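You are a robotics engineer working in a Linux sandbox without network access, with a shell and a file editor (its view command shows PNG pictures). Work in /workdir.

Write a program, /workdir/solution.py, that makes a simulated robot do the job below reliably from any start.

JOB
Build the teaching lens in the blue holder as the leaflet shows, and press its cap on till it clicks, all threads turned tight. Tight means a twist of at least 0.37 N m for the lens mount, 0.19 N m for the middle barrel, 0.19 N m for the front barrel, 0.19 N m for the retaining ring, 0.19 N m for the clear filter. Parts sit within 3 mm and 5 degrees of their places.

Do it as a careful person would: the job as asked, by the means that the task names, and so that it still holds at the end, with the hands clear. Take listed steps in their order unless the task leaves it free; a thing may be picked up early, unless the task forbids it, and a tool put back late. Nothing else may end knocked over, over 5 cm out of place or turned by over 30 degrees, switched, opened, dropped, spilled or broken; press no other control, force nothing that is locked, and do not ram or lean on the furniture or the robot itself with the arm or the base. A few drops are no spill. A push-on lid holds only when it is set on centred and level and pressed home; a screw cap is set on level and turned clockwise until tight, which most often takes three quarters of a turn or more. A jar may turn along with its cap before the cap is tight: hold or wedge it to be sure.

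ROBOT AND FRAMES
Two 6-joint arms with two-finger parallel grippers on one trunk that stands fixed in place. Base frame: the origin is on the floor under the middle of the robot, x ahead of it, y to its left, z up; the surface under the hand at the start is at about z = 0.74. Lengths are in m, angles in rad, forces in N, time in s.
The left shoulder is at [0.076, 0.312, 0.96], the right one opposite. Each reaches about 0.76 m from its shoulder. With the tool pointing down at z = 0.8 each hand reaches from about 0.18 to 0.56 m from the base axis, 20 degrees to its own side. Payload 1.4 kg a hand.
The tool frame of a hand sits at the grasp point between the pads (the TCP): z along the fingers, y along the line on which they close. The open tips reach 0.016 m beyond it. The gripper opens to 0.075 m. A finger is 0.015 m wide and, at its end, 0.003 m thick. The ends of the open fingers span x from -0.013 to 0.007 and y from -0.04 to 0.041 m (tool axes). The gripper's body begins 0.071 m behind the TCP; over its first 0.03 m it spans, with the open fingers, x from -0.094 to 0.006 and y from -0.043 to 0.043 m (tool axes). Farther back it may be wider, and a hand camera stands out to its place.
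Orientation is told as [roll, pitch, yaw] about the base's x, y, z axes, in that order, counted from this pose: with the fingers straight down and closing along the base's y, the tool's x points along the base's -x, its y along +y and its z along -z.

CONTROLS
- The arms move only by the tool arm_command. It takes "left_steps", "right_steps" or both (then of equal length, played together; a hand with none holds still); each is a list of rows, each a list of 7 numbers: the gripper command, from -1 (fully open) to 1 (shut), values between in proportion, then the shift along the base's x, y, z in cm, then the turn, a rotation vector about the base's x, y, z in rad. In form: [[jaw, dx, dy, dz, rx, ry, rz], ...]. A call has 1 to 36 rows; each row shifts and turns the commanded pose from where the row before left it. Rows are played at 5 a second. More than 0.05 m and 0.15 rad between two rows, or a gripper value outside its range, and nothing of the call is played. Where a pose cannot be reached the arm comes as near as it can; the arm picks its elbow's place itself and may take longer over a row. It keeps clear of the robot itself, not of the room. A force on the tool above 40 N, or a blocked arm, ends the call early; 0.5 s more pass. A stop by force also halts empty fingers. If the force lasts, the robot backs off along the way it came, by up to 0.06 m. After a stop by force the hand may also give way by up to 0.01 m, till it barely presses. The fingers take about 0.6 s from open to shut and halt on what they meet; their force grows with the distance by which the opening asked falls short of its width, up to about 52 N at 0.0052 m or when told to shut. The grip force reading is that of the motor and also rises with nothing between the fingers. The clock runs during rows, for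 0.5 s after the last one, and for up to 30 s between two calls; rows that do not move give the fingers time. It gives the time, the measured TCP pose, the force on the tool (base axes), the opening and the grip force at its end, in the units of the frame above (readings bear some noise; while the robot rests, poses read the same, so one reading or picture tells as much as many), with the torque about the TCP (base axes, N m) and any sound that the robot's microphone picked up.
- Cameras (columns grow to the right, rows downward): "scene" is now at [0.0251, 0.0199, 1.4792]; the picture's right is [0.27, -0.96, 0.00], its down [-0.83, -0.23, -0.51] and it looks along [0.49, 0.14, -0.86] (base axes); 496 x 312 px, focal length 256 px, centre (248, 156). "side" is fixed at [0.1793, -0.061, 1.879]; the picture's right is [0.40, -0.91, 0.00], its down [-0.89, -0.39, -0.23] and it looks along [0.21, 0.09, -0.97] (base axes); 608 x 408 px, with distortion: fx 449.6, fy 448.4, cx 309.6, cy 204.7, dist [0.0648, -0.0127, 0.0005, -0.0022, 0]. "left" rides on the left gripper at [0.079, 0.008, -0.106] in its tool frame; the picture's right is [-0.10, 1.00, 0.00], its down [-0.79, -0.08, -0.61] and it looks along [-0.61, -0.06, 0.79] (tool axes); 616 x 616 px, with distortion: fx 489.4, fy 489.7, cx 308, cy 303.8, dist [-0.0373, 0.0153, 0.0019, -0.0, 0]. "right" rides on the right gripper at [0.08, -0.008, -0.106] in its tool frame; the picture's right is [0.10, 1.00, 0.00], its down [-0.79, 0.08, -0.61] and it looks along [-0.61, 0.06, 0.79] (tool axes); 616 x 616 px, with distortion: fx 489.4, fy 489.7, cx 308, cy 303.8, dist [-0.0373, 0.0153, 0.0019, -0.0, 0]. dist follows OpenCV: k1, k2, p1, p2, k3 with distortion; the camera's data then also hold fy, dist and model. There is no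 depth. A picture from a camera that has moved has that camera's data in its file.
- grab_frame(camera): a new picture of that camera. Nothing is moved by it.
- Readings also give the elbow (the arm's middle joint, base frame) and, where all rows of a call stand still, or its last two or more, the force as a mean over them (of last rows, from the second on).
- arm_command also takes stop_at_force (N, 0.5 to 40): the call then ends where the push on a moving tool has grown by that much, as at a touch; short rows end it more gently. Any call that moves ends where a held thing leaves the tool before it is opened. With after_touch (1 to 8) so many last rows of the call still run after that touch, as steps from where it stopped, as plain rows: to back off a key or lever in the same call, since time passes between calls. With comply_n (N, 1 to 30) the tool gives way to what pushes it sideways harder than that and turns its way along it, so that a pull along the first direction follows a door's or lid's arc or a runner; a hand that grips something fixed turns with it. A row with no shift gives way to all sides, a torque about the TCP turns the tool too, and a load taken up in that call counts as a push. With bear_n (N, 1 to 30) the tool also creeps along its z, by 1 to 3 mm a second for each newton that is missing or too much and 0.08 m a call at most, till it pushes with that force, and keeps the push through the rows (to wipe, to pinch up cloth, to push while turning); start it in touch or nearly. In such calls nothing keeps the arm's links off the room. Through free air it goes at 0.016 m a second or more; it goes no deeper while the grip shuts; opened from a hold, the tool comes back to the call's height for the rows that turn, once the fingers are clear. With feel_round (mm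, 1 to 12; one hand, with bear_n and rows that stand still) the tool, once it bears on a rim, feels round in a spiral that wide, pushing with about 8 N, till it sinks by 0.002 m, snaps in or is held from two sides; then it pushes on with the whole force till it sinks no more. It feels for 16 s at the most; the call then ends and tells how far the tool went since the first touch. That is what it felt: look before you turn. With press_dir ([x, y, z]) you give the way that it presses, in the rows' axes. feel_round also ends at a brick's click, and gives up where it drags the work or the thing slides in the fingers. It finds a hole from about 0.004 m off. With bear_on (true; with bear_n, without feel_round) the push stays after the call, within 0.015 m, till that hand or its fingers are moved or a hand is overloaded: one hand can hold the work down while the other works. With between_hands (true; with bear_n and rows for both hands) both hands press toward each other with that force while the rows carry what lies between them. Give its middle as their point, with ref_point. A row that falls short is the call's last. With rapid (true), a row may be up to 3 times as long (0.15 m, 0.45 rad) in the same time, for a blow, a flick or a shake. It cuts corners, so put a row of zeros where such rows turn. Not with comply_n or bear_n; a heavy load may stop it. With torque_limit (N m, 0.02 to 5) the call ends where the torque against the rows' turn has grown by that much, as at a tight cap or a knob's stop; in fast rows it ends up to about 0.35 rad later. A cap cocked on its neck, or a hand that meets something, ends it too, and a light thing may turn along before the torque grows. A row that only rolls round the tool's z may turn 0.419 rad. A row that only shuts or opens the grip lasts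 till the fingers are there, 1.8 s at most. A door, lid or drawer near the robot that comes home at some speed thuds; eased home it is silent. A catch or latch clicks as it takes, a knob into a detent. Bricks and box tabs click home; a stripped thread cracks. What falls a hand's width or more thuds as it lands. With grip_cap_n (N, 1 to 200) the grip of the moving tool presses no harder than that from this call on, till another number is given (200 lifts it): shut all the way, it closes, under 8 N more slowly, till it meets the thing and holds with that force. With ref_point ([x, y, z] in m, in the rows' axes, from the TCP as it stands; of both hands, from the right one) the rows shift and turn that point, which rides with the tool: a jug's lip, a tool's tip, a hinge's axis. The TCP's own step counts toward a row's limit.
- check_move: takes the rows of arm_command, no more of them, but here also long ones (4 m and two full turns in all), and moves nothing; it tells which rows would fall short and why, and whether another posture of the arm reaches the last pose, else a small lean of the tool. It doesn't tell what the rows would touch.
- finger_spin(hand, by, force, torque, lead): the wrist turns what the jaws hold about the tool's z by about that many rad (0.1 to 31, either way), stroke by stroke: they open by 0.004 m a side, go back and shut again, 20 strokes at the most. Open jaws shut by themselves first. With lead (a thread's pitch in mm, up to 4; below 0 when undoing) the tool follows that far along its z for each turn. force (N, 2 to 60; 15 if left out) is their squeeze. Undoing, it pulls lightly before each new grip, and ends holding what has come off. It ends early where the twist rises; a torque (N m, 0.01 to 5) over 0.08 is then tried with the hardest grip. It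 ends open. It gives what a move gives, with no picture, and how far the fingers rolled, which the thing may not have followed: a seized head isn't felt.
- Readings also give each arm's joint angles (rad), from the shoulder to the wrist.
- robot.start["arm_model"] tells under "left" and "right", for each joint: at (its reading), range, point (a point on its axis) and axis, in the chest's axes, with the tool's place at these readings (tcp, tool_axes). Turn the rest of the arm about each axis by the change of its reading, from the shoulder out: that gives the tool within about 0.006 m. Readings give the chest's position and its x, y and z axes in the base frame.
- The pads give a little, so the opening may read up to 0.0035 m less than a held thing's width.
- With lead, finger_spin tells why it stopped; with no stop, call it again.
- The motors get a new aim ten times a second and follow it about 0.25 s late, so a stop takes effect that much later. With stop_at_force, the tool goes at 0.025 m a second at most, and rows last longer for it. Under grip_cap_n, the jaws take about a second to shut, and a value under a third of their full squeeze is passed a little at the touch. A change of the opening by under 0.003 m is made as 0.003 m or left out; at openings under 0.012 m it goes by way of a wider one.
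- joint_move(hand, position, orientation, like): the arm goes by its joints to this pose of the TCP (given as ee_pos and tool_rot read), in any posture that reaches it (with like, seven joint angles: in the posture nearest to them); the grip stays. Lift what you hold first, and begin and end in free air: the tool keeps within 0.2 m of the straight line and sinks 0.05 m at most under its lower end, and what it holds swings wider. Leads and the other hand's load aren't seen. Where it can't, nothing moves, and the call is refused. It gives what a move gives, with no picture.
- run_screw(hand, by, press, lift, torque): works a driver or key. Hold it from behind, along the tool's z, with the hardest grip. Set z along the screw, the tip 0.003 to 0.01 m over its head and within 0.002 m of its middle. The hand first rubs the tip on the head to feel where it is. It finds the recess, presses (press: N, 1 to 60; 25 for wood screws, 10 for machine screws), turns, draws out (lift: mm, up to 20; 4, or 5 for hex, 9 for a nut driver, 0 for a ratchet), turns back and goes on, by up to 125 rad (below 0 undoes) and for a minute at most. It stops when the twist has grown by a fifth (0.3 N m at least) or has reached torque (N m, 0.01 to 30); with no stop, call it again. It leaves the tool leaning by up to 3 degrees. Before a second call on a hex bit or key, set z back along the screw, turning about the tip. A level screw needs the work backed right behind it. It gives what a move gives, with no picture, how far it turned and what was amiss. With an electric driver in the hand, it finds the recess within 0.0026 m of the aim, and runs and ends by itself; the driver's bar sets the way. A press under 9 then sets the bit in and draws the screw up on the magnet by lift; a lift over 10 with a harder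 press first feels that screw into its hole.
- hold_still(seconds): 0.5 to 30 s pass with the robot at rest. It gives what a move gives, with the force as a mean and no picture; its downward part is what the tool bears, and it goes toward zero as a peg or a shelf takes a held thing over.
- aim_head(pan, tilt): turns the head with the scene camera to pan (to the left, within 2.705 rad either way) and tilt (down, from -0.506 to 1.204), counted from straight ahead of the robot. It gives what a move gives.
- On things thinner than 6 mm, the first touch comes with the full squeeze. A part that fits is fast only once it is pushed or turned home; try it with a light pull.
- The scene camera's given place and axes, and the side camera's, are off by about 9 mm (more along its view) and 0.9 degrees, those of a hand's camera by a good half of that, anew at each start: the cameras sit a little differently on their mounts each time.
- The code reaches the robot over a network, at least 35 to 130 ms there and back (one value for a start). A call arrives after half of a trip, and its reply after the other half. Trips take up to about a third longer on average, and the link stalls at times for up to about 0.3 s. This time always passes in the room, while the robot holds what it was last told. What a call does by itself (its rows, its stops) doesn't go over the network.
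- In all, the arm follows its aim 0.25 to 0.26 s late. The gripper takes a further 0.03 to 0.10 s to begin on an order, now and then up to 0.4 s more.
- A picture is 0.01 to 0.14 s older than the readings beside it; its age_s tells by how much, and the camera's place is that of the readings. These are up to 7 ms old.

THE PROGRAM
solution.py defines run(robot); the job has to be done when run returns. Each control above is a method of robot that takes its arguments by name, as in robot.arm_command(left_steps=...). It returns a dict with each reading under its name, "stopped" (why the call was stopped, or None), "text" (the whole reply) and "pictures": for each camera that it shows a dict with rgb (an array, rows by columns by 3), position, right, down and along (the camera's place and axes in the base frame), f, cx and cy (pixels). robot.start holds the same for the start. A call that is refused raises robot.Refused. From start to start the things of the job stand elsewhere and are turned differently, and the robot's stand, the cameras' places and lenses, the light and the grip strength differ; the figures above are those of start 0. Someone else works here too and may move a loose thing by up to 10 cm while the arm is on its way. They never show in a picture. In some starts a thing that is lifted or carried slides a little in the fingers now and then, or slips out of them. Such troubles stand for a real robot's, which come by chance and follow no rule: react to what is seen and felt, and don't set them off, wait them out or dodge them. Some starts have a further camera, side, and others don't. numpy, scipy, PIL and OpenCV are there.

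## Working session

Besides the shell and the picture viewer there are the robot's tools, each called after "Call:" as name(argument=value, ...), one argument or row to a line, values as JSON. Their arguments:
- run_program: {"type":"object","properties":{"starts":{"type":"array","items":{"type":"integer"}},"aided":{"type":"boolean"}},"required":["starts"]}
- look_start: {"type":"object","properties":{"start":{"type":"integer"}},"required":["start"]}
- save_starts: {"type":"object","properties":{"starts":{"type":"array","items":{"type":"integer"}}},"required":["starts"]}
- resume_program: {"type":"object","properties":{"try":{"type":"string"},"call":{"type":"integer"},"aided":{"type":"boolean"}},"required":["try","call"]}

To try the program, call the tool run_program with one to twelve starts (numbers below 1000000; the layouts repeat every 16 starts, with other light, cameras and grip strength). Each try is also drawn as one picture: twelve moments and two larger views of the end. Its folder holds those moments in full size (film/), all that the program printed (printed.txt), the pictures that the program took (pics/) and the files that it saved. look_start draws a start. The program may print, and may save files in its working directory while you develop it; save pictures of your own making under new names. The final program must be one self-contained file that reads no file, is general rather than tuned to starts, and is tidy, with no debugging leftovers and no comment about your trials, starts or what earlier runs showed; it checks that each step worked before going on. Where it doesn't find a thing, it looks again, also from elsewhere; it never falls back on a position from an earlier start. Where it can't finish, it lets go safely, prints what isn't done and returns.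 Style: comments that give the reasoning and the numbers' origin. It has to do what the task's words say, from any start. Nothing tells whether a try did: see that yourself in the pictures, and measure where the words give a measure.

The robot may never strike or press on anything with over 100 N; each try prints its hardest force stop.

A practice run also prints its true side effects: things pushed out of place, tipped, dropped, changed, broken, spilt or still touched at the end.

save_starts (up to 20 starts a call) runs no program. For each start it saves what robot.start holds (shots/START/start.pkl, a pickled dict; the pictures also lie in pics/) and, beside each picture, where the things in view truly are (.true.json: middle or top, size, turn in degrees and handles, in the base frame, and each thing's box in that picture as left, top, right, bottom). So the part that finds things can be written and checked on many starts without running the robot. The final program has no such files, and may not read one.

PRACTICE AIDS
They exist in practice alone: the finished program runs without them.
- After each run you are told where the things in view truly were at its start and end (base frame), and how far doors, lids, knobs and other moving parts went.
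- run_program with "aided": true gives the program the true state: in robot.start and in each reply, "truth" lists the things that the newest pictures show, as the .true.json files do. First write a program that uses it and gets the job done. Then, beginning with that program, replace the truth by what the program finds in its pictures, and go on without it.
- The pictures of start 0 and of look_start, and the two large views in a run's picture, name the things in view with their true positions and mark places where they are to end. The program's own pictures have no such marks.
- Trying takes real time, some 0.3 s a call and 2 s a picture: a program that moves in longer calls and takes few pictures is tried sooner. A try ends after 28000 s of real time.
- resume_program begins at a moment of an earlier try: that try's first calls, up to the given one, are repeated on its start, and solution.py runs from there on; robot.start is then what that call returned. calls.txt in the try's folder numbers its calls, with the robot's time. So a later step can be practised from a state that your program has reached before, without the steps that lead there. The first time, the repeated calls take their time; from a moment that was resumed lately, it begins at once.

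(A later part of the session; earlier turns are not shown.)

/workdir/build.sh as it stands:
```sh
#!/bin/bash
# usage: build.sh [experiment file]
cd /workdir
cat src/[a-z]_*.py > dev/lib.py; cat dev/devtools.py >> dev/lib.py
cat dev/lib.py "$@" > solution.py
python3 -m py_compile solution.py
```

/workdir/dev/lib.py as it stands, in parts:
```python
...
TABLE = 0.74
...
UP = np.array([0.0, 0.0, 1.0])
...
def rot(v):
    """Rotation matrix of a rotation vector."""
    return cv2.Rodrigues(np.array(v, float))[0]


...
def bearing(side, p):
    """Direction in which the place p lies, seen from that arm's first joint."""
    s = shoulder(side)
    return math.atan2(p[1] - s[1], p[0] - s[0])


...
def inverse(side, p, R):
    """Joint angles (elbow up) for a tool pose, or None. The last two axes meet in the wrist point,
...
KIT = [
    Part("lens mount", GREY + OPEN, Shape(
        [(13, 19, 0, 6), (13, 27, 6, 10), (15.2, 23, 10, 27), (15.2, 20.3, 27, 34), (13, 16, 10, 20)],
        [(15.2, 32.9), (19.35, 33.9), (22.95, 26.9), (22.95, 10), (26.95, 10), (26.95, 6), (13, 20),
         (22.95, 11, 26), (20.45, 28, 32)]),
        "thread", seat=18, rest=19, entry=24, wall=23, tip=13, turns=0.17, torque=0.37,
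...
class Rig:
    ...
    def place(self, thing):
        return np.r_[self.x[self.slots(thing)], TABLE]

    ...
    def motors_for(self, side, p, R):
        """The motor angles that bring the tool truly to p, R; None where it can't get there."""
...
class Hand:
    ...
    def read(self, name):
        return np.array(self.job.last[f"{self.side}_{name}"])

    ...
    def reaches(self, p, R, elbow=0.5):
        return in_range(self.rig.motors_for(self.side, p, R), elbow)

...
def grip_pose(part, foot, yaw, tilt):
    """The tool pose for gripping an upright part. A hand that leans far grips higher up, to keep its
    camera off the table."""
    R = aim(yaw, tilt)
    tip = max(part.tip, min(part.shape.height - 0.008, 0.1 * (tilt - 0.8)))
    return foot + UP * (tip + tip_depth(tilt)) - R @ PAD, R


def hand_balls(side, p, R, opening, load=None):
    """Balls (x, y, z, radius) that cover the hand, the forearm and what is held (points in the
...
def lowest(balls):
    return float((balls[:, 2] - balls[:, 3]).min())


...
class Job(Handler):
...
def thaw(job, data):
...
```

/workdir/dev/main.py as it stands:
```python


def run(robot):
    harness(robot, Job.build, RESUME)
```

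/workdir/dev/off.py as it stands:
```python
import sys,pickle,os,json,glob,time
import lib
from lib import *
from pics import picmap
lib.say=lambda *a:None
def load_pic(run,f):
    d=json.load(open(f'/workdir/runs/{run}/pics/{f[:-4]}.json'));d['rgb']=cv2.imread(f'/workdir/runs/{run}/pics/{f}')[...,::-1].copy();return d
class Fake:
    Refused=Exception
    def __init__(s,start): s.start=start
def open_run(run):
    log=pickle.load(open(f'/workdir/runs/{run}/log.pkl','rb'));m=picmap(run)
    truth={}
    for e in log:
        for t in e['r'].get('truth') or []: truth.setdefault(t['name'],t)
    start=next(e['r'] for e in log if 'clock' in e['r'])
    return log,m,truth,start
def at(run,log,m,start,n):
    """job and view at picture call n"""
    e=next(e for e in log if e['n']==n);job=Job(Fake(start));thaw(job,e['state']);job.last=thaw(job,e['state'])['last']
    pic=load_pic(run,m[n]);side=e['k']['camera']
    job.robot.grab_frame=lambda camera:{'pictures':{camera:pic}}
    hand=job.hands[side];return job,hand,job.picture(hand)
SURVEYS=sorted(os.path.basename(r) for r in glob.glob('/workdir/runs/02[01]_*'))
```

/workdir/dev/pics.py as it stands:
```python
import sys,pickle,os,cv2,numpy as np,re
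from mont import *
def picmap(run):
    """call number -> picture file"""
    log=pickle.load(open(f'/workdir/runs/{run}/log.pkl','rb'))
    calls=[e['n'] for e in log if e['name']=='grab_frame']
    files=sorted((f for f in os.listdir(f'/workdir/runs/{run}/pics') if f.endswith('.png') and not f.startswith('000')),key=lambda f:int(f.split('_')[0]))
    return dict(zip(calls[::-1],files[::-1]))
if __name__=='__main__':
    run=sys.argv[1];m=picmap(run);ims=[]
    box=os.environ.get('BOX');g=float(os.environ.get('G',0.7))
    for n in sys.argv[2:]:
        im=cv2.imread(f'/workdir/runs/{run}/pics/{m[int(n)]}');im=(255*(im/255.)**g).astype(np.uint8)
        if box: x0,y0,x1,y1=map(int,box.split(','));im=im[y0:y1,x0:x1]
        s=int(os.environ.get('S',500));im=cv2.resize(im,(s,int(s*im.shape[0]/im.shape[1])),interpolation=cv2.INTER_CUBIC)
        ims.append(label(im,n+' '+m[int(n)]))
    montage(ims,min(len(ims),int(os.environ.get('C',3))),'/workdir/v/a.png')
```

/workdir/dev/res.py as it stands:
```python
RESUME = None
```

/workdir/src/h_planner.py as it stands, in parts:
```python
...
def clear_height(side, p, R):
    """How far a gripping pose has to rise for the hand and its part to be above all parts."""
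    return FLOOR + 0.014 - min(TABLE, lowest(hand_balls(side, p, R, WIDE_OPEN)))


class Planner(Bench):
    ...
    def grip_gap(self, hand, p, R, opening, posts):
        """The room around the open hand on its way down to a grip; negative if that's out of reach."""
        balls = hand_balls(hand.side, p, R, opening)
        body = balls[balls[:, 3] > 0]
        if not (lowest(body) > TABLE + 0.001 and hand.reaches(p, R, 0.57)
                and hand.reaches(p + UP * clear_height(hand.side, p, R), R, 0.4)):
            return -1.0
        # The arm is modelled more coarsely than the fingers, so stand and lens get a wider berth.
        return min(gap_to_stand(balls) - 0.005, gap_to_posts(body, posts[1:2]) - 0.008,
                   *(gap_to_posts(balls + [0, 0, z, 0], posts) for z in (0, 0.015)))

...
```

```bash
cd /workdir/dev; python3 t60.py 031_start9 733 748 right | cut -c1-200;  python3 t60.py 033_start137 719 738 right | cut -c1-200; cat > t71.py <<'EOF'
from off import *
run=sys.argv[1];log=pickle.load(open(f'/workdir/runs/{run}/log.pkl','rb'));side=sys.argv[4]
for e in log:
    if int(sys.argv[2])<=e['n']<=int(sys.argv[3]) and e['name']=='arm_command' and side+'_steps' in e['k']:
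        p,R=e['cmd0'];qs=[]
        for row in e['k'][side+'_steps']:
            p=p+np.array(row[1:4])/100;R=rot(row[4:])@R;q=inverse(side,p,R);qs.append(None if q is None else round(float(q[2]),2))
        r=e['r'];print(e['n'],'cmd',p.round(4),'got',r[side+'_ee_pos'],'elbow cmd',qs[-6:],'got',r[side+'_joint angles'][3],r['stopped'] or '')
EOF
python3 t71.py 031_start9 733 748 right;python3 t71.py 033_start137 719 738 right; python3 t71.py 033_start121 0 2000 right | awk '/elbow cmd .*0\.[345]/' | cut -c1-200
```

```text
733 arm_command 1102.4 [0.686, -0.1498, 0.8305] [0.024, -1.016, 0.213] [0.234, 0.97, 0.0, 1.311, -0.157, 1.566, 0.01] [-1.1, -0.1, 0.5]
734 hold_still 1103.6 [0.686, -0.1495, 0.8305] [0.024, -1.016, 0.213] [0.234, 0.97, 0.0, 1.311, -0.157, 1.566, 0.01] [-1.4, 0.2, 0.7]
736 arm_command 1107.3 [0.7446, -0.1346, 0.8406] [0.023, -1.012, 0.215] [0.236, 1.285, 0.0, 0.644, 0.201, 1.566, 0.01] [-4.6, -0.9, 0.2]
737 arm_command 1109.2 [0.7462, -0.1346, 0.7904] [0.023, -1.016, 0.213] [0.234, 1.377, 0.0, 0.658, 0.091, 1.566, 0.01] [5.2, 1.4, -0.7]
738 hold_still 1110.3 [0.7459, -0.1338, 0.7897] [0.023, -1.014, 0.215] [0.236, 1.379, 0.0, 0.658, 0.091, 1.566, 0.01] [-0.4, 0.0, -0.2]
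739 hold_still 1111.4 [0.7459, -0.1338, 0.7897] [0.023, -1.014, 0.215] [0.236, 1.379, 0.0, 0.658, 0.091, 1.566, 0.01] [0.8, 0.2, -0.2]
741 arm_command 1112.7 [0.7454, -0.1329, 0.7847] [0.021, -1.012, 0.216] [0.237, 1.391, 0.0, 0.653, 0.087, 1.567, 0.01] [-1.5, -0.8, 0.2]
742 arm_command 1113.7 [0.7473, -0.1326, 0.7828] [0.023, -1.016, 0.22] [0.236, 1.403, 0.0, 0.635, 0.086, 1.562, 0.009] [-0.9, 0.2, 0.8]
743 arm_command 1114.7 [0.7472, -0.1328, 0.7845] [0.023, -1.016, 0.22] [0.236, 1.403, 0.0, 0.628, 0.094, 1.562, 0.009] [-0.1, -0.5, 1.0]
744 arm_command 1115.7 [0.7457, -0.1329, 0.7806] [0.022, -1.007, 0.22] [0.236, 1.407, 0.0, 0.632, 0.096, 1.562, 0.009] [-2.3, -1.2, 0.9]
745 arm_command 1117.0 [0.7471, -0.1337, 0.7816] [0.023, -1.009, 0.216] [0.236, 1.412, 0.0, 0.618, 0.101, 1.562, 0.01] [5.3, 0.9, 0.4]
746 arm_command 1118.4 [0.7421, -0.1333, 0.8227] [0.021, -0.977, 0.22] [0.237, 1.335, 0.0, 0.59, 0.239, 1.564, 0.01] [-4.5, -0.4, -1.0]
747 hold_still 1119.5 [0.7425, -0.1344, 0.8234] [0.023, -0.979, 0.218] [0.236, 1.333, 0.0, 0.588, 0.239, 1.564, 0.009] [-0.5, 0.2, -1.9]
748 hold_still 1120.6 [0.7425, -0.1344, 0.8235] [0.023, -0.979, 0.218] [0.236, 1.333, 0.0, 0.588, 0.239, 1.564, 0.009] [-0.2, -0.4, -1.5]
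719 arm_command 1040.6 [0.7444, -0.1344, 0.841] [0.025, -1.042, 0.216] [0.236, 1.248, 0.0, 0.737, 0.113, 1.562, 0.009] [-3.2, -1.5, 0.2]
720 hold_still 1041.7 [0.7445, -0.1343, 0.8411] [0.025, -1.042, 0.216] [0.236, 1.248, 0.0, 0.737, 0.113, 1.562, 0.009] [-4.5, -1.5, 0.1]
722 arm_command 1044.1 [0.7445, -0.1336, 0.8404] [0.025, -1.042, 0.216] [0.236, 1.25, 0.0, 0.735, 0.113, 1.564, 0.009] [0.4, 0.1, -0.2]
723 arm_command 1045.9 [0.7447, -0.134, 0.7902] [0.024, -1.049, 0.216] [0.236, 1.335, 0.0, 0.771, -0.016, 1.564, 0.009] [1.4, -0.3, -0.1]
724 hold_still 1047.0 [0.7446, -0.134, 0.7902] [0.024, -1.049, 0.216] [0.236, 1.335, 0.0, 0.771, -0.016, 1.564, 0.009] [0.7, -0.1, 1.1]
726 arm_command 1048.1 [0.7442, -0.134, 0.7829] [0.025, -1.045, 0.216] [0.236, 1.351, 0.0, 0.768, -0.021, 1.564, 0.009] [-0.8, -1.0, 0.3]
727 arm_command 1049.1 [0.7466, -0.1328, 0.7838] [0.024, -1.051, 0.216] [0.236, 1.365, 0.0, 0.738, -0.014, 1.564, 0.01] [-0.6, -0.1, -0.4]
728 arm_command 1050.1 [0.7468, -0.1334, 0.7827] [0.028, -1.042, 0.22] [0.234, 1.375, 0.0, 0.712, 0.012, 1.555, 0.007] [-2.3, -0.2, 1.0]
729 arm_command 1051.1 [0.7431, -0.1337, 0.7733] [0.026, -1.026, 0.22] [0.234, 1.379, 0.0, 0.733, 0.002, 1.557, 0.007] [1.4, 0.1, 0.0]
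730 arm_command 1052.1 [0.7431, -0.1337, 0.7729] [0.026, -1.03, 0.22] [0.236, 1.379, 0.0, 0.738, -0.005, 1.557, 0.007] [0.1, 0.4, -0.8]
731 arm_command 1053.1 [0.7445, -0.1342, 0.7731] [0.026, -1.044, 0.22] [0.234, 1.377, 0.0, 0.752, -0.031, 1.557, 0.007] [3.0, 0.9, 0.6]
732 arm_command 1054.1 [0.744, -0.1343, 0.7726] [0.026, -1.042, 0.218] [0.234, 1.377, 0.0, 0.754, -0.03, 1.557, 0.007] [2.1, 0.7, 0.0]
733 arm_command 1055.1 [0.7431, -0.1342, 0.7759] [0.026, -1.033, 0.22] [0.234, 1.37, 0.0, 0.747, -0.009, 1.557, 0.007] [-0.7, -0.2, -0.8]
734 arm_command 1056.1 [0.748, -0.1328, 0.7859] [0.026, -1.053, 0.22] [0.234, 1.368, 0.0, 0.723, -0.002, 1.557, 0.007] [0.4, 0.0, -0.3]
735 arm_command 1057.0 [0.7457, -0.1326, 0.782] [0.026, -1.044, 0.213] [0.237, 1.37, 0.0, 0.731, -0.002, 1.566, 0.012] [6.0, 1.1, -1.0]
736 arm_command 1058.0 [0.7448, -0.134, 0.7806] [0.028, -1.033, 0.213] [0.236, 1.37, 0.0, 0.728, 0.01, 1.562, 0.012] [0.7, -0.7, 0.0]
737 arm_command 1059.4 [0.7403, -0.1345, 0.8288] [0.026, -1.005, 0.213] [0.236, 1.272, 0.0, 0.709, 0.155, 1.564, 0.012] [-0.6, -0.2, -0.8]
738 hold_still 1060.5 [0.7403, -0.1345, 0.8288] [0.026, -1.005, 0.213] [0.236, 1.272, 0.0, 0.709, 0.155, 1.564, 0.012] [0.1, -0.1, -1.4]
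733 cmd [ 0.6867 -0.15    0.8286] got [0.686, -0.1498, 0.8305] elbow cmd [1.61, 1.52, 1.42, 1.3, 1.3, 1.3] got 1.311 
736 cmd [ 0.7453 -0.1334  0.8404] got [0.7446, -0.1346, 0.8406] elbow cmd [0.93, 0.84, 0.74, 0.62, 0.62, 0.62] got 0.644 
737 cmd [ 0.7453 -0.1331  0.7864] got [0.7462, -0.1346, 0.7904] elbow cmd [0.65, 0.66, 0.66, 0.66, 0.66, 0.66] got 0.658 
741 cmd [ 0.7464 -0.1326  0.7819] got [0.7454, -0.1329, 0.7847] elbow cmd [0.63, 0.63] got 0.653 
742 cmd [ 0.7471 -0.1323  0.7797] got [0.7473, -0.1326, 0.7828] elbow cmd [0.61, 0.61] got 0.635 
743 cmd [ 0.7464 -0.1323  0.779 ] got [0.7472, -0.1328, 0.7845] elbow cmd [0.62, 0.62] got 0.628 
744 cmd [ 0.7457 -0.1322  0.777 ] got [0.7457, -0.1329, 0.7806] elbow cmd [0.62, 0.62] got 0.632 
745 cmd [ 0.7457 -0.1322  0.777 ] got [0.7471, -0.1337, 0.7816] elbow cmd [0.62] got 0.618 
746 cmd [ 0.7463 -0.1337  0.8351] got [0.7421, -0.1333, 0.8227] elbow cmd [0.6, 0.59, 0.57, 0.57] got 0.59 
719 cmd [ 0.7467 -0.1337  0.841 ] got [0.7444, -0.1344, 0.841] elbow cmd [1.03, 0.94, 0.83, 0.7, 0.7, 0.7] got 0.737 
722 cmd [ 0.7454 -0.1329  0.8404] got [0.7445, -0.1336, 0.8404] elbow cmd [0.72, 0.72, 0.72] got 0.735 
723 cmd [ 0.7457 -0.1327  0.7864] got [0.7447, -0.134, 0.7902] elbow cmd [0.74, 0.74, 0.74, 0.74, 0.73, 0.73] got 0.771 
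726 cmd [ 0.7456 -0.133   0.7818] got [0.7442, -0.134, 0.7829] elbow cmd [0.73, 0.73] got 0.768 
727 cmd [ 0.7468 -0.1322  0.7808] got [0.7466, -0.1328, 0.7838] elbow cmd [0.7, 0.7] got 0.738 
728 cmd [ 0.746  -0.1324  0.7792] got [0.7468, -0.1334, 0.7827] elbow cmd [0.7, 0.7] got 0.712 
729 cmd [ 0.745  -0.1321  0.7785] got [0.7431, -0.1337, 0.7733] elbow cmd [0.71, 0.71] got 0.733 
730 cmd [ 0.745  -0.1321  0.7785] got [0.7431, -0.1337, 0.7729] elbow cmd [0.71] got 0.738 
731 cmd [ 0.7431 -0.1337  0.7729] got [0.7445, -0.1342, 0.7731] elbow cmd [0.74, 0.74] got 0.752 
732 cmd [ 0.7431 -0.1337  0.7729] got [0.744, -0.1343, 0.7726] elbow cmd [0.74] got 0.754 
733 cmd [ 0.7456 -0.133   0.7818] got [0.7431, -0.1342, 0.7759] elbow cmd [0.73, 0.73] got 0.747 
734 cmd [ 0.7478 -0.1321  0.7863] got [0.748, -0.1328, 0.7859] elbow cmd [0.71, 0.71] got 0.723 
735 cmd [ 0.7458 -0.1322  0.7831] got [0.7457, -0.1326, 0.782] elbow cmd [0.72, 0.72] got 0.731 
736 cmd [ 0.7458 -0.1322  0.7831] got [0.7448, -0.134, 0.7806] elbow cmd [0.72] got 0.728 
737 cmd [ 0.7449 -0.1336  0.8412] got [0.7403, -0.1345, 0.8288] elbow cmd [0.72, 0.71, 0.69, 0.69] got 0.709 
63 cmd [0.4436 0.1358 0.8819] got [0.4439, 0.1344, 0.88] elbow cmd [0.83, 0.72, 0.64, 0.54, 0.54, 0.54] got 0.538 
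```

```bash
cd /workdir/dev; ls ../shots | tr '\n' ' '; cat > t72.py <<'EOF'
from off import *
import glob
for d in sorted(glob.glob('/workdir/runs/*/log.pkl')):
    n=int(d.split('start')[1].split('/')[0])
    if n%16!=9: continue
    log=pickle.load(open(d,'rb'))
    t=next((t for e in log for t in e['r'].get('truth') or [] if t['name']=='retaining ring'),None)
    st=[e for e in log if 'state' in e]
    if not st or not t: continue
    class R: start=dict(log[0]['r']) if 'clock' in log[0]['r'] else next(e['r'] for e in log if 'clock' in e['r'])
    job=Job(R); 
    try: thaw(job,st[min(len(st)-1,45)]['state'])
    except Exception as e: print(d,e);continue
    p=KIT[9];foot=job.rig.place(p);s='right';out=[]
    for tilt in (0.95,0.98,1.01):
        pose=grip_pose(p,foot,bearing(s,foot),tilt);q=job.rig.motors_for(s,*pose);b=hand_balls(s,*pose,0.07)
        out.append((None if q is None else round(float(q[2]),2),round((lowest(b[b[:,3]>0])-TABLE)*1e3,1)))
    print(d.split('/')[3],t['centre'],foot,out,job.rig.x[28:34].round(3),job.rig.x[40:46].round(3))
EOF
python3 t72.py
```

```text
0 1 10 11 12 13 14 15 16 17 18 19 2 20 21 22 23 24 25 26 27 28 29 3 30 31 32 33 34 35 4 5 6 7 8 9 021_start105 [0.754, -0.134, 0.751] [0.   0.   0.74] [(2.98, 9.9), (3.0, 5.1), (3.01, 0.3)] [-0.011  0.014 -0.012  0.079  0.024 -0.009] [ 0.011  0.004 -0.012  0.009 -0.006  0.   ]
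022_start105 [0.754, -0.134, 0.751] [0.   0.   0.74] [(2.98, 9.9), (3.0, 5.1), (3.01, 0.3)] [-0.01   0.014 -0.012  0.079  0.024 -0.009] [ 0.01   0.004 -0.012  0.009 -0.006  0.   ]
031_start9 [0.754, -0.134, 0.751] [ 0.7589 -0.1392  0.74  ] [(0.64, 9.9), (0.72, 5.1), (0.79, 0.3)] [ 0.001 -0.018  0.021  0.04   0.015  0.002] [ 0.016 -0.002 -0.004 -0.001 -0.013 -0.001]
032_start121 [0.754, -0.134, 0.751] [ 0.747  -0.1499  0.74  ] [(0.66, 9.9), (0.75, 5.1), (0.82, 0.3)] [-0.013 -0.016  0.005  0.055  0.013  0.001] [ 0.002 -0.002 -0.007 -0.002 -0.012 -0.001]
033_start121 [0.754, -0.134, 0.751] [ 0.746  -0.1513  0.74  ] [(0.66, 9.9), (0.75, 5.1), (0.82, 0.3)] [-0.015 -0.014  0.004  0.055  0.012 -0.   ] [ 0.001 -0.003 -0.007 -0.001 -0.013 -0.001]
033_start137 [0.754, -0.134, 0.751] [ 0.7475 -0.1589  0.74  ] [(0.61, 9.9), (0.7, 5.1), (0.78, 0.3)] [-0.023 -0.011  0.024  0.032  0.014 -0.002] [-0.    -0.004 -0.    -0.    -0.011 -0.002]
036_start153 [0.754, -0.134, 0.751] [ 0.7564 -0.1382  0.74  ] [(0.66, 9.9), (0.74, 5.1), (0.81, 0.3)] [ 0.004 -0.012  0.032  0.027  0.016  0.003] [ 0.016 -0.001 -0.    -0.001 -0.012  0.001]
```

```bash
cd /workdir; python3 - <<'EOF'
p='src/h_planner.py'
s=open(p).read()
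s=s.replace('''        if not (lowest(body) > TABLE + 0.001 and hand.reaches(p, R, 0.57)
                and hand.reaches(p + UP * clear_height(hand.side, p, R), R, 0.4)):
''','''        # Fingers that lean far reach well past the part's axis, so they may fall 4 mm short.
        if not (lowest(body) > TABLE + 0.001 and hand.reaches(p, R, 0.57 if R[2, 2] < -0.6 else 0.42)
                and hand.reaches(p + UP * clear_height(hand.side, p, R), R, 0.36)):
''')
open(p,'w').write(s)
EOF
./build.sh dev/res.py dev/main.py; export OMP_NUM_THREADS=1 OPENBLAS_NUM_THREADS=1; cd dev; timeout 560 python3 plan.py "[9,2,15]" "[0,1]" 2>&1 | cut -c1-250
```

```text
9/0 ok 14s leaf 40  parts 21  swing 2.4 | 4
2/0 ok 14s leaf 37  parts 14  swing 2.4 | 3
15/0 ok 14s leaf 35  parts 6  swing 1.8 | 5
9/1 ok 13s leaf 40  parts 21  swing 2.4 | 4
2/1 ok 14s leaf 37  parts 14  swing 2.4 | 3
15/1 ok 14s leaf 35  parts 6  swing 1.9 | 5
```

Call:
run_program(
  starts=[121,122,125,130,136,141,143,155,153,146,147,148],
  aided=true,
)

```text
start 121: the program ran to its end; ended at 1628 s after 1055 calls; force stops 0; side effects: none; picture: runs/043_start121/film.png
truly, at the start (base frame, m): small lens cell middle [0.523, 0.267, 0.752], turned -169.0 degrees; aperture ring middle [0.371, 0.281, 0.749], turned -152.0 degrees; iris unit middle [0.41, 0.57, 0.749], turned 45.0 degrees; flat lens cell middle [0.49, -0.336, 0.747], turned 4.0 degrees; focus ring middle [0.4, 0.098, 0.752], turned -161.0 degrees; large lens cell middle [0.36, 0.391, 0.75], turned 98.0 degrees; lens mount middle [0.474, 0.413, 0.757], turned 68.0 degrees; middle barrel middle [0.398, -0.251, 0.76], turned -126.0 degrees; front barrel middle [0.571, -0.148, 0.762], turned 89.0 degrees; retaining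 ring middle [0.754, -0.134, 0.751], turned -25.0 degrees; clear filter middle [0.631, 0.478, 0.745], turned 125.0 degrees; front cap middle [0.565, 0.039, 0.746], turned 22.0 degrees
truly, at the end (base frame, m): small lens cell middle [0.52, 0.14, 0.79], turned 176.0 degrees; aperture ring middle [0.52, 0.14, 0.777], turned -168.0 degrees; iris unit middle [0.52, 0.14, 0.825], turned -6.0 degrees; flat lens cell middle [0.52, 0.14, 0.839], turned 106.0 degrees; focus ring middle [0.52, 0.14, 0.807], turned -149.0 degrees; large lens cell middle [0.52, 0.14, 0.862], turned 61.0 degrees; lens mount middle [0.52, 0.14, 0.775], turned 10.0 degrees; middle barrel middle [0.52, 0.14, 0.806], turned -10.0 degrees; front barrel middle [0.52, 0.14, 0.842], turned 167.0 degrees; retaining ring middle [0.52, 0.14, 0.869], turned 55.0 degrees; clear filter middle [0.52, 0.14, 0.883], turned 123.0 degrees; front cap middle [0.52, 0.14, 0.892], turned 30.0 degrees
Trouble: stopped in row 9 (right hand): the held thing left the tool; the commanded pose is now the measured one
Trouble: stopped in row 4 (left hand): the held thing left the tool; the commanded pose is now the measured one
Trouble: stopped in row 8 (left hand): the held thing left the tool; the commanded pose is now the measured one

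start 122: the program ran to its end; ended at 1553 s after 1038 calls; force stops 0; side effects: none; picture: runs/043_start122/film.png
truly, at the start (base frame, m): small lens cell middle [0.685, -0.221, 0.752], turned 111.0 degrees; aperture ring middle [0.404, 0.575, 0.749], turned -70.0 degrees; iris unit middle [0.498, 0.401, 0.749], turned 107.0 degrees; flat lens cell middle [0.286, -0.182, 0.747], turned 126.0 degrees; focus ring middle [0.57, 0.273, 0.752], turned -25.0 degrees; large lens cell middle [0.402, 0.129, 0.75], turned 142.0 degrees; lens mount middle [0.603, 0.576, 0.757], turned -146.0 degrees; middle barrel middle [0.598, -0.083, 0.76], turned 86.0 degrees; front barrel middle [0.426, 0.004, 0.762], turned -179.0 degrees; retaining ring middle [0.56, -0.215, 0.751], turned 128.0 degrees; clear filter middle [0.638, 0.441, 0.745], turned 163.0 degrees; front cap middle [0.538, 0.031, 0.746], turned -166.0 degrees
truly, at the end (base frame, m): small lens cell middle [0.52, 0.14, 0.79], turned 176.0 degrees; aperture ring middle [0.52, 0.14, 0.777], turned -128.0 degrees; iris unit middle [0.52, 0.14, 0.825], turned 75.0 degrees; flat lens cell middle [0.521, 0.14, 0.839], turned 172.0 degrees; focus ring middle [0.52, 0.14, 0.807], turned -41.0 degrees; large lens cell middle [0.52, 0.14, 0.862], turned 149.0 degrees; lens mount middle [0.52, 0.14, 0.775], turned 143.0 degrees; middle barrel middle [0.52, 0.14, 0.806], turned 171.0 degrees; front barrel middle [0.52, 0.14, 0.842], turned -125.0 degrees; retaining ring middle [0.52, 0.14, 0.869], turned -140.0 degrees; clear filter middle [0.52, 0.14, 0.883], turned 167.0 degrees; front cap middle [0.52, 0.14, 0.892], turned -147.0 degrees

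start 125: the program ran to its end; ended at 1623 s after 1029 calls; force stops 0; side effects: none; picture: runs/043_start125/film.png
truly, at the start (base frame, m): small lens cell middle [0.473, 0.035, 0.752], turned -136.0 degrees; aperture ring middle [0.44, 0.179, 0.749], turned -70.0 degrees; iris unit middle [0.303, 0.279, 0.749], turned 143.0 degrees; flat lens cell middle [0.472, -0.27, 0.747], turned 57.0 degrees; focus ring middle [0.617, 0.248, 0.752], turned 66.0 degrees; large lens cell middle [0.569, 0.339, 0.75], turned 128.0 degrees; lens mount middle [0.461, 0.331, 0.757], turned 19.0 degrees; middle barrel middle [0.446, -0.147, 0.76], turned -59.0 degrees; front barrel middle [0.503, -0.051, 0.762], turned 65.0 degrees; retaining ring middle [0.541, -0.174, 0.751], turned -12.0 degrees; clear filter middle [0.648, 0.501, 0.745], turned -98.0 degrees; front cap middle [0.269, 0.127, 0.746], turned -141.0 degrees
truly, at the end (base frame, m): small lens cell middle [0.52, 0.24, 0.79], turned -113.0 degrees; aperture ring middle [0.52, 0.24, 0.777], turned -61.0 degrees; iris unit middle [0.52, 0.24, 0.825], turned -177.0 degrees; flat lens cell middle [0.52, 0.24, 0.839], turned 133.0 degrees; focus ring middle [0.52, 0.24, 0.807], turned 65.0 degrees; large lens cell middle [0.52, 0.24, 0.862], turned 117.0 degrees; lens mount middle [0.52, 0.24, 0.775], turned -20.0 degrees; middle barrel middle [0.52, 0.24, 0.806], turned 16.0 degrees; front barrel middle [0.52, 0.24, 0.842], turned 130.0 degrees; retaining ring middle [0.52, 0.24, 0.869], turned 74.0 degrees; clear filter middle [0.52, 0.24, 0.883], turned -90.0 degrees; front cap middle [0.52, 0.24, 0.892], turned -86.0 degrees
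Trouble: stopped in row 7 (right hand): the held thing left the tool; the commanded pose is now the measured one

start 130: the program ran to its end; ended at 1386 s after 926 calls; force stops 0; side effects: none; picture: runs/043_start130/film.png
truly, at the start (base frame, m): small lens cell middle [0.68, -0.006, 0.752], turned 23.0 degrees; aperture ring middle [0.634, 0.603, 0.749], turned -168.0 degrees; iris unit middle [0.454, 0.518, 0.749], turned -20.0 degrees; flat lens cell middle [0.54, 0.01, 0.747], turned -168.0 degrees; focus ring middle [0.591, 0.122, 0.752], turned 14.0 degrees; large lens cell middle [0.483, 0.685, 0.75], turned 161.0 degrees; lens mount middle [0.441, 0.116, 0.757], turned 90.0 degrees; middle barrel middle [0.37, -0.093, 0.76], turned 75.0 degrees; front barrel middle [0.498, 0.391, 0.762], turned 56.0 degrees; retaining ring middle [0.389, -0.233, 0.751], turned 149.0 degrees; clear filter middle [0.304, 0.229, 0.745], turned -165.0 degrees; front cap middle [0.419, 0.279, 0.746], turned 90.0 degrees
truly, at the end (base frame, m): small lens cell middle [0.52, 0.24, 0.79], turned 42.0 degrees; aperture ring middle [0.52, 0.24, 0.777], turned 157.0 degrees; iris unit middle [0.52, 0.24, 0.825], turned -59.0 degrees; flat lens cell middle [0.52, 0.24, 0.839], turned -144.0 degrees; focus ring middle [0.52, 0.24, 0.807], turned 25.0 degrees; large lens cell middle [0.52, 0.24, 0.862], turned 109.0 degrees; lens mount middle [0.52, 0.24, 0.775], turned 83.0 degrees; middle barrel middle [0.52, 0.24, 0.806], turned 151.0 degrees; front barrel middle [0.52, 0.24, 0.842], turned 71.0 degrees; retaining ring middle [0.52, 0.24, 0.869], turned -81.0 degrees; clear filter middle [0.52, 0.24, 0.883], turned -79.0 degrees; front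 cap middle [0.52, 0.24, 0.892], turned 85.0 degrees

start 136: the program ran to its end; ended at 1621 s after 1036 calls; force stops 0; side effects: none; picture: runs/043_start136/film.png
truly, at the start (base frame, m): small lens cell middle [0.429, 0.316, 0.752], turned 82.0 degrees; aperture ring middle [0.426, 0.231, 0.749], turned -42.0 degrees; iris unit middle [0.701, 0.401, 0.749], turned -140.0 degrees; flat lens cell middle [0.415, -0.133, 0.747], turned -121.0 degrees; focus ring middle [0.514, 0.354, 0.752], turned -141.0 degrees; large lens cell middle [0.571, 0.496, 0.75], turned -96.0 degrees; lens mount middle [0.569, 0.001, 0.757], turned -164.0 degrees; middle barrel middle [0.651, -0.132, 0.76], turned -71.0 degrees; front barrel middle [0.356, -0.059, 0.762], turned -4.0 degrees; retaining ring middle [0.656, -0.256, 0.751], turned 72.0 degrees; clear filter middle [0.617, 0.273, 0.745], turned -73.0 degrees; front cap middle [0.355, 0.117, 0.746], turned -165.0 degrees
truly, at the end (base frame, m): small lens cell middle [0.52, 0.14, 0.79], turned 60.0 degrees; aperture ring middle [0.52, 0.14, 0.777], turned -52.0 degrees; iris unit middle [0.52, 0.14, 0.825], turned -169.0 degrees; flat lens cell middle [0.52, 0.14, 0.839], turned -89.0 degrees; focus ring middle [0.52, 0.14, 0.807], turned -166.0 degrees; large lens cell middle [0.52, 0.14, 0.862], turned -136.0 degrees; lens mount middle [0.52, 0.14, 0.775], turned -146.0 degrees; middle barrel middle [0.52, 0.14, 0.806], turned 5.0 degrees; front barrel middle [0.52, 0.14, 0.842], turned 62.0 degrees; retaining ring middle [0.52, 0.14, 0.869], turned 165.0 degrees; clear filter middle [0.52, 0.14, 0.883], turned -55.0 degrees; front cap middle [0.52, 0.14, 0.892], turned -152.0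 degrees

start 141: the program ran to its end; ended at 1637 s after 1092 calls; force stops 0; side effects: none; picture: runs/043_start141/film.png
truly, at the start (base frame, m): small lens cell middle [0.473, 0.035, 0.752], turned -136.0 degrees; aperture ring middle [0.44, 0.179, 0.749], turned -70.0 degrees; iris unit middle [0.302, 0.28, 0.749], turned 143.0 degrees; flat lens cell middle [0.472, -0.27, 0.747], turned 57.0 degrees; focus ring middle [0.617, 0.248, 0.752], turned 66.0 degrees; large lens cell middle [0.569, 0.339, 0.75], turned 128.0 degrees; lens mount middle [0.46, 0.332, 0.757], turned 19.0 degrees; middle barrel middle [0.446, -0.147, 0.76], turned -59.0 degrees; front barrel middle [0.503, -0.051, 0.762], turned 65.0 degrees; retaining ring middle [0.541, -0.173, 0.751], turned -12.0 degrees; clear filter middle [0.647, 0.501, 0.745], turned -98.0 degrees; front cap middle [0.269, 0.127, 0.746], turned -141.0 degrees
truly, at the end (base frame, m): small lens cell middle [0.52, 0.24, 0.79], turned -109.0 degrees; aperture ring middle [0.52, 0.24, 0.777], turned -59.0 degrees; iris unit middle [0.52, 0.24, 0.825], turned -177.0 degrees; flat lens cell middle [0.52, 0.241, 0.839], turned 135.0 degrees; focus ring middle [0.52, 0.24, 0.807], turned 66.0 degrees; large lens cell middle [0.52, 0.24, 0.862], turned 116.0 degrees; lens mount middle [0.52, 0.24, 0.775], turned -22.0 degrees; middle barrel middle [0.52, 0.24, 0.806], turned 17.0 degrees; front barrel middle [0.52, 0.24, 0.842], turned 157.0 degrees; retaining ring middle [0.52, 0.24, 0.869], turned 83.0 degrees; clear filter middle [0.52, 0.24, 0.883], turned -90.0 degrees; front cap middle [0.52, 0.24, 0.892], turned -73.0 degrees
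Trouble: stopped in row 4 (left hand): the held thing left the tool; the commanded pose is now the measured one
Trouble: stopped in row 8 (left hand): the held thing left the tool; the commanded pose is now the measured one

start 143: the program ran to its end; ended at 1741 s after 1175 calls; force stops 0; side effects: none; picture: runs/043_start143/film.png
truly, at the start (base frame, m): small lens cell middle [0.29, -0.281, 0.752], turned -86.0 degrees; aperture ring middle [0.337, 0.344, 0.749], turned -162.0 degrees; iris unit middle [0.635, 0.101, 0.749], turned -60.0 degrees; flat lens cell middle [0.532, -0.226, 0.747], turned -139.0 degrees; focus ring middle [0.393, 0.097, 0.752], turned 96.0 degrees; large lens cell middle [0.402, 0.244, 0.75], turned -37.0 degrees; lens mount middle [0.59, 0.416, 0.757], turned -112.0 degrees; middle barrel middle [0.431, -0.456, 0.76], turned -156.0 degrees; front barrel middle [0.467, -0.012, 0.762], turned -88.0 degrees; retaining ring middle [0.424, -0.228, 0.751], turned 41.0 degrees; clear filter middle [0.454, -0.112, 0.745], turned 146.0 degrees; front cap middle [0.647, 0.009, 0.746], turned -74.0 degrees
truly, at the end (base frame, m): small lens cell middle [0.52, 0.04, 0.79], turned -56.0 degrees; aperture ring middle [0.52, 0.04, 0.777], turned 141.0 degrees; iris unit middle [0.52, 0.04, 0.825], turned -68.0 degrees; flat lens cell middle [0.52, 0.04, 0.839], turned -91.0 degrees; focus ring middle [0.521, 0.04, 0.807], turned 98.0 degrees; large lens cell middle [0.52, 0.04, 0.862], turned -57.0 degrees; lens mount middle [0.52, 0.04, 0.775], turned 179.0 degrees; middle barrel middle [0.52, 0.04, 0.806], turned -12.0 degrees; front barrel middle [0.52, 0.04, 0.842], turned -112.0 degrees; retaining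 ring middle [0.52, 0.04, 0.869], turned 150.0 degrees; clear filter middle [0.52, 0.04, 0.883], turned -163.0 degrees; front cap middle [0.52, 0.04, 0.892], turned -50.0 degrees

start 155: the program ran to its end; ended at 2143 s after 1475 calls; force stops 0; side effects: none; picture: runs/043_start155/film.png
truly, at the start (base frame, m): small lens cell middle [0.553, 0.078, 0.752], turned -104.0 degrees; aperture ring middle [0.443, 0.099, 0.749], turned 62.0 degrees; iris unit middle [0.559, 0.334, 0.749], turned -134.0 degrees; flat lens cell middle [0.538, -0.206, 0.747], turned -64.0 degrees; focus ring middle [0.333, 0.621, 0.752], turned -81.0 degrees; large lens cell middle [0.593, 0.236, 0.75], turned -162.0 degrees; lens mount middle [0.342, 0.088, 0.757], turned 134.0 degrees; middle barrel middle [0.389, -0.069, 0.76], turned 34.0 degrees; front barrel middle [0.631, 0.046, 0.762], turned 90.0 degrees; retaining ring middle [0.567, -0.079, 0.751], turned -114.0 degrees; clear filter middle [0.421, 0.188, 0.745], turned -85.0 degrees; front cap middle [0.671, -0.156, 0.746], turned 35.0 degrees
truly, at the end (base frame, m): small lens cell middle [0.52, 0.14, 0.79], turned -82.0 degrees; aperture ring middle [0.52, 0.14, 0.777], turned 54.0 degrees; flat lens cell middle [0.52, 0.14, 0.839], turned 118.0 degrees; focus ring middle [0.52, 0.14, 0.807], turned -150.0 degrees; large lens cell middle [0.52, 0.14, 0.862], turned -174.0 degrees; lens mount middle [0.52, 0.14, 0.775], turned 125.0 degrees; middle barrel middle [0.52, 0.14, 0.806], turned 93.0 degrees; front barrel middle [0.52, 0.14, 0.842], turned 112.0 degrees; retaining ring middle [0.52, 0.14, 0.869], turned -43.0 degrees; clear filter middle [0.52, 0.14, 0.883], turned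 -53.0 degrees; front cap middle [0.52, 0.14, 0.892], turned 82.0 degrees
Trouble: stopped in row 4 (left hand): the held thing left the tool; the commanded pose is now the measured one
Trouble: stopped in row 4 (left hand): the held thing left the tool; the commanded pose is now the measured one
Trouble: stopped in row 7 (left hand): the held thing left the tool; the commanded pose is now the measured one
Trouble: the front cap could not be taken
Trouble: the front cap could not be taken

start 153: the program ran to its end; ended at 1604 s after 1095 calls; force stops 0; side effects: none; picture: runs/043_start153/film.png
truly, at the start (base frame, m): small lens cell middle [0.523, 0.266, 0.752], turned -169.0 degrees; aperture ring middle [0.371, 0.28, 0.749], turned -152.0 degrees; iris unit middle [0.41, 0.57, 0.749], turned 45.0 degrees; flat lens cell middle [0.49, -0.336, 0.747], turned 4.0 degrees; focus ring middle [0.401, 0.098, 0.752], turned -161.0 degrees; large lens cell middle [0.36, 0.391, 0.75], turned 98.0 degrees; lens mount middle [0.474, 0.413, 0.757], turned 68.0 degrees; middle barrel middle [0.398, -0.251, 0.76], turned -126.0 degrees; front barrel middle [0.571, -0.148, 0.762], turned 89.0 degrees; retaining ring middle [0.754, -0.134, 0.751], turned -25.0 degrees; clear filter middle [0.632, 0.478, 0.745], turned 125.0 degrees; front cap middle [0.565, 0.038, 0.746], turned 22.0 degrees
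truly, at the end (base frame, m): small lens cell middle [0.52, 0.14, 0.79], turned 176.0 degrees; aperture ring middle [0.521, 0.14, 0.777], turned -168.0 degrees; iris unit middle [0.52, 0.14, 0.825], turned -8.0 degrees; flat lens cell middle [0.521, 0.14, 0.839], turned 105.0 degrees; focus ring middle [0.52, 0.14, 0.807], turned -150.0 degrees; large lens cell middle [0.52, 0.14, 0.862], turned 62.0 degrees; lens mount middle [0.52, 0.14, 0.775], turned 10.0 degrees; middle barrel middle [0.52, 0.14, 0.806], turned -3.0 degrees; front barrel middle [0.52, 0.14, 0.842], turned 171.0 degrees; retaining ring middle [0.52, 0.14, 0.869], turned 55.0 degrees; clear filter middle [0.52, 0.14, 0.883], turned 124.0 degrees; front cap middle [0.52, 0.14, 0.892], turned 30.0 degrees
Trouble: stopped in row 4 (left hand): the held thing left the tool; the commanded pose is now the measured one

start 146: the program ran to its end; ended at 1630 s after 1041 calls; force stops 0; side effects: none; picture: runs/043_start146/film.png
truly, at the start (base frame, m): small lens cell middle [0.68, -0.006, 0.752], turned 23.0 degrees; aperture ring middle [0.634, 0.604, 0.749], turned -168.0 degrees; iris unit middle [0.454, 0.519, 0.749], turned -20.0 degrees; flat lens cell middle [0.54, 0.01, 0.747], turned -168.0 degrees; focus ring middle [0.591, 0.123, 0.752], turned 14.0 degrees; large lens cell middle [0.483, 0.685, 0.75], turned 161.0 degrees; lens mount middle [0.441, 0.116, 0.757], turned 90.0 degrees; middle barrel middle [0.37, -0.093, 0.76], turned 75.0 degrees; front barrel middle [0.498, 0.391, 0.762], turned 56.0 degrees; retaining ring middle [0.389, -0.232, 0.751], turned 149.0 degrees; clear filter middle [0.304, 0.229, 0.745], turned -165.0 degrees; front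 cap middle [0.419, 0.279, 0.746], turned 90.0 degrees
truly, at the end (base frame, m): small lens cell middle [0.52, 0.24, 0.79], turned -86.0 degrees; aperture ring middle [0.52, 0.24, 0.777], turned 158.0 degrees; iris unit middle [0.52, 0.24, 0.825], turned -56.0 degrees; flat lens cell middle [0.521, 0.24, 0.839], turned -145.0 degrees; focus ring middle [0.52, 0.24, 0.807], turned 25.0 degrees; large lens cell middle [0.52, 0.24, 0.862], turned 111.0 degrees; lens mount middle [0.52, 0.24, 0.775], turned 81.0 degrees; middle barrel middle [0.52, 0.24, 0.806], turned 153.0 degrees; front barrel middle [0.52, 0.24, 0.842], turned 72.0 degrees; retaining ring middle [0.52, 0.24, 0.869], turned -76.0 degrees; clear filter middle [0.52, 0.24, 0.883], turned -88.0 degrees; front cap middle [0.52, 0.24, 0.892], turned 98.0 degrees
Trouble: stopped in row 5 (left hand): the held thing left the tool; the commanded pose is now the measured one

start 147: the program ran to its end; ended at 1621 s after 1045 calls; force stops 0; side effects: none; picture: runs/043_start147/film.png
truly, at the start (base frame, m): small lens cell middle [0.426, 0.06, 0.752], turned 142.0 degrees; aperture ring middle [0.407, 0.269, 0.749], turned 152.0 degrees; iris unit middle [0.52, 0.162, 0.749], turned -81.0 degrees; flat lens cell middle [0.535, -0.335, 0.747], turned 130.0 degrees; focus ring middle [0.37, 0.184, 0.752], turned -86.0 degrees; large lens cell middle [0.611, 0.214, 0.75], turned -18.0 degrees; lens mount middle [0.549, 0.343, 0.757], turned 5.0 degrees; middle barrel middle [0.393, -0.074, 0.76], turned 13.0 degrees; front barrel middle [0.472, -0.474, 0.762], turned -93.0 degrees; retaining ring middle [0.354, -0.175, 0.751], turned -93.0 degrees; clear filter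 middle [0.606, -0.014, 0.745], turned 178.0 degrees; front cap middle [0.599, -0.223, 0.746], turned 54.0 degrees
truly, at the end (base frame, m): small lens cell middle [0.52, 0.04, 0.79], turned 146.0 degrees; aperture ring middle [0.52, 0.04, 0.777], turned 128.0 degrees; iris unit middle [0.52, 0.04, 0.825], turned -93.0 degrees; flat lens cell middle [0.52, 0.04, 0.839], turned -167.0 degrees; focus ring middle [0.52, 0.04, 0.807], turned -96.0 degrees; large lens cell middle [0.52, 0.04, 0.862], turned -38.0 degrees; lens mount middle [0.52, 0.04, 0.775], turned -56.0 degrees; middle barrel middle [0.52, 0.04, 0.806], turned 66.0 degrees; front barrel middle [0.52, 0.04, 0.842], turned 69.0 degrees; retaining ring middle [0.52, 0.04, 0.869], turned -33.0 degrees; clear filter middle [0.52, 0.04, 0.883], turned -153.0 degrees; front cap middle [0.52, 0.04, 0.892], turned 99.0 degrees
Trouble: the fingers did not shut on the lens mount as they should

start 148: the program ran to its end; ended at 1690 s after 1147 calls; force stops 0; side effects: none; picture: runs/043_start148/film.png
truly, at the start (base frame, m): small lens cell middle [0.6, -0.216, 0.752], turned -152.0 degrees; aperture ring middle [0.545, 0.364, 0.749], turned 34.0 degrees; iris unit middle [0.667, 0.447, 0.749], turned -27.0 degrees; flat lens cell middle [0.514, -0.222, 0.747], turned 45.0 degrees; focus ring middle [0.486, 0.264, 0.752], turned 133.0 degrees; large lens cell middle [0.364, 0.361, 0.75], turned 24.0 degrees; lens mount middle [0.429, 0.45, 0.757], turned -155.0 degrees; middle barrel middle [0.487, -0.126, 0.76], turned -79.0 degrees; front barrel middle [0.293, 0.033, 0.762], turned -95.0 degrees; retaining ring middle [0.412, 0.141, 0.751], turned 71.0 degrees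; clear filter middle [0.552, 0.056, 0.745], turned -154.0 degrees; front cap middle [0.59, 0.244, 0.746], turned 1.0 degrees
truly, at the end (base frame, m): small lens cell middle [0.52, 0.14, 0.79], turned -94.0 degrees; aperture ring middle [0.52, 0.14, 0.777], turned 8.0 degrees; iris unit middle [0.52, 0.14, 0.825], turned -59.0 degrees; flat lens cell middle [0.52, 0.14, 0.839], turned 104.0 degrees; focus ring middle [0.52, 0.14, 0.807], turned 119.0 degrees; large lens cell middle [0.52, 0.14, 0.862], turned -7.0 degrees; lens mount middle [0.52, 0.14, 0.775], turned 137.0 degrees; middle barrel middle [0.52, 0.14, 0.806], turned -12.0 degrees; front barrel middle [0.52, 0.14, 0.842], turned -22.0 degrees; retaining ring middle [0.52, 0.14, 0.869], turned 101.0 degrees; clear filter middle [0.52, 0.14, 0.883], turned -113.0 degrees; front cap middle [0.52, 0.14, 0.892], turned -11.0 degrees
Trouble: the middle barrel does not go in
```

```bash
cd /workdir; grep -n "TROUBLE\|search\|examine\|best\|set right\|fallen\|relay\|fetch" runs/043_start155/say.txt | cut -c1-230 | tail -60
```

```text
1153:relay retaining ring right 0.42 0.35
1199:fetch retaining ring [0.4196 0.0006 0.74  ] [ 0.   -0.69  0.42]
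1339:fetch clear filter [0.4168 0.1908 0.74  ] [ 0.   -0.3   0.42]
1442:fetch front cap [ 0.6642 -0.1539  0.74  ] None
1443:relay front cap right 0.24 0.51
1452:fetch front cap [ 0.6646 -0.1539  0.74  ] None
1453:relay front cap right 0.24 0.51
1461:fetch front cap [ 0.6649 -0.154   0.74  ] None
1462:relay front cap right 0.24 0.51
1470:fetch front cap [ 0.6651 -0.1541  0.74  ] None
1471:relay front cap right 0.24 0.51
1479:fetch front cap [ 0.6652 -0.1542  0.74  ] None
1480:relay front cap right 0.24 0.51
1488:fetch front cap [ 0.6653 -0.1543  0.74  ] None
1489:relay front cap right 0.24 0.51
1497:fetch front cap [ 0.6654 -0.1544  0.74  ] None
1498:relay front cap right 0.24 0.51
1506:fetch front cap [ 0.6654 -0.1546  0.74  ] None
1507:relay front cap right 0.24 0.51
1515:fetch front cap [ 0.6654 -0.1547  0.74  ] None
1516:relay front cap right 0.24 0.51
1524:fetch front cap [ 0.6654 -0.155   0.74  ] None
1525:relay front cap right 0.24 0.51
1533:TROUBLE the front cap could not be taken []
1538:fetch front cap [ 0.6653 -0.1552  0.74  ] None
1539:relay front cap right 0.23 0.51
1547:fetch front cap [ 0.6652 -0.1555  0.74  ] None
1548:relay front cap right 0.23 0.51
1556:fetch front cap [ 0.6651 -0.1558  0.74  ] None
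1557:relay front cap right 0.23 0.51
1565:fetch front cap [ 0.6649 -0.1562  0.74  ] None
1566:relay front cap right 0.23 0.51
1574:fetch front cap [ 0.6647 -0.1566  0.74  ] None
1575:relay front cap right 0.23 0.51
1583:fetch front cap [ 0.6645 -0.157   0.74  ] None
1584:relay front cap right 0.23 0.51
1592:fetch front cap [ 0.6643 -0.1574  0.74  ] None
1593:relay front cap right 0.23 0.51
1601:fetch front cap [ 0.6642 -0.1576  0.74  ] None
1602:relay front cap right 0.23 0.51
1610:fetch front cap [ 0.664  -0.1579  0.74  ] None
1611:relay front cap right 0.23 0.51
1619:fetch front cap [ 0.6638 -0.1584  0.74  ] None
1620:relay front cap right 0.23 0.51
1628:TROUBLE the front cap could not be taken []
1633:fetch front cap [ 0.6637 -0.1586  0.74  ] None
1634:relay front cap right 0.23 0.51
1642:fetch front cap [ 0.6633 -0.1592  0.74  ] None
1643:relay front cap right 0.23 0.51
1651:fetch front cap [ 0.6633 -0.1593  0.74  ] None
1652:relay front cap right 0.23 0.51
1660:fetch front cap [ 0.663  -0.1598  0.74  ] None
1661:relay front cap right 0.23 0.51
1669:fetch front cap [ 0.6629 -0.16    0.74  ] None
1670:relay front cap right 0.23 0.51
1678:fetch front cap [ 0.6625 -0.1606  0.74  ] None
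1679:relay front cap right 0.23 0.51
1687:fetch front cap [ 0.6621 -0.1612  0.74  ] None
1688:relay front cap right 0.23 0.59
1735:fetch front cap [ 0.4196 -0.      0.74  ] [ 0.   -0.7   0.42]
```

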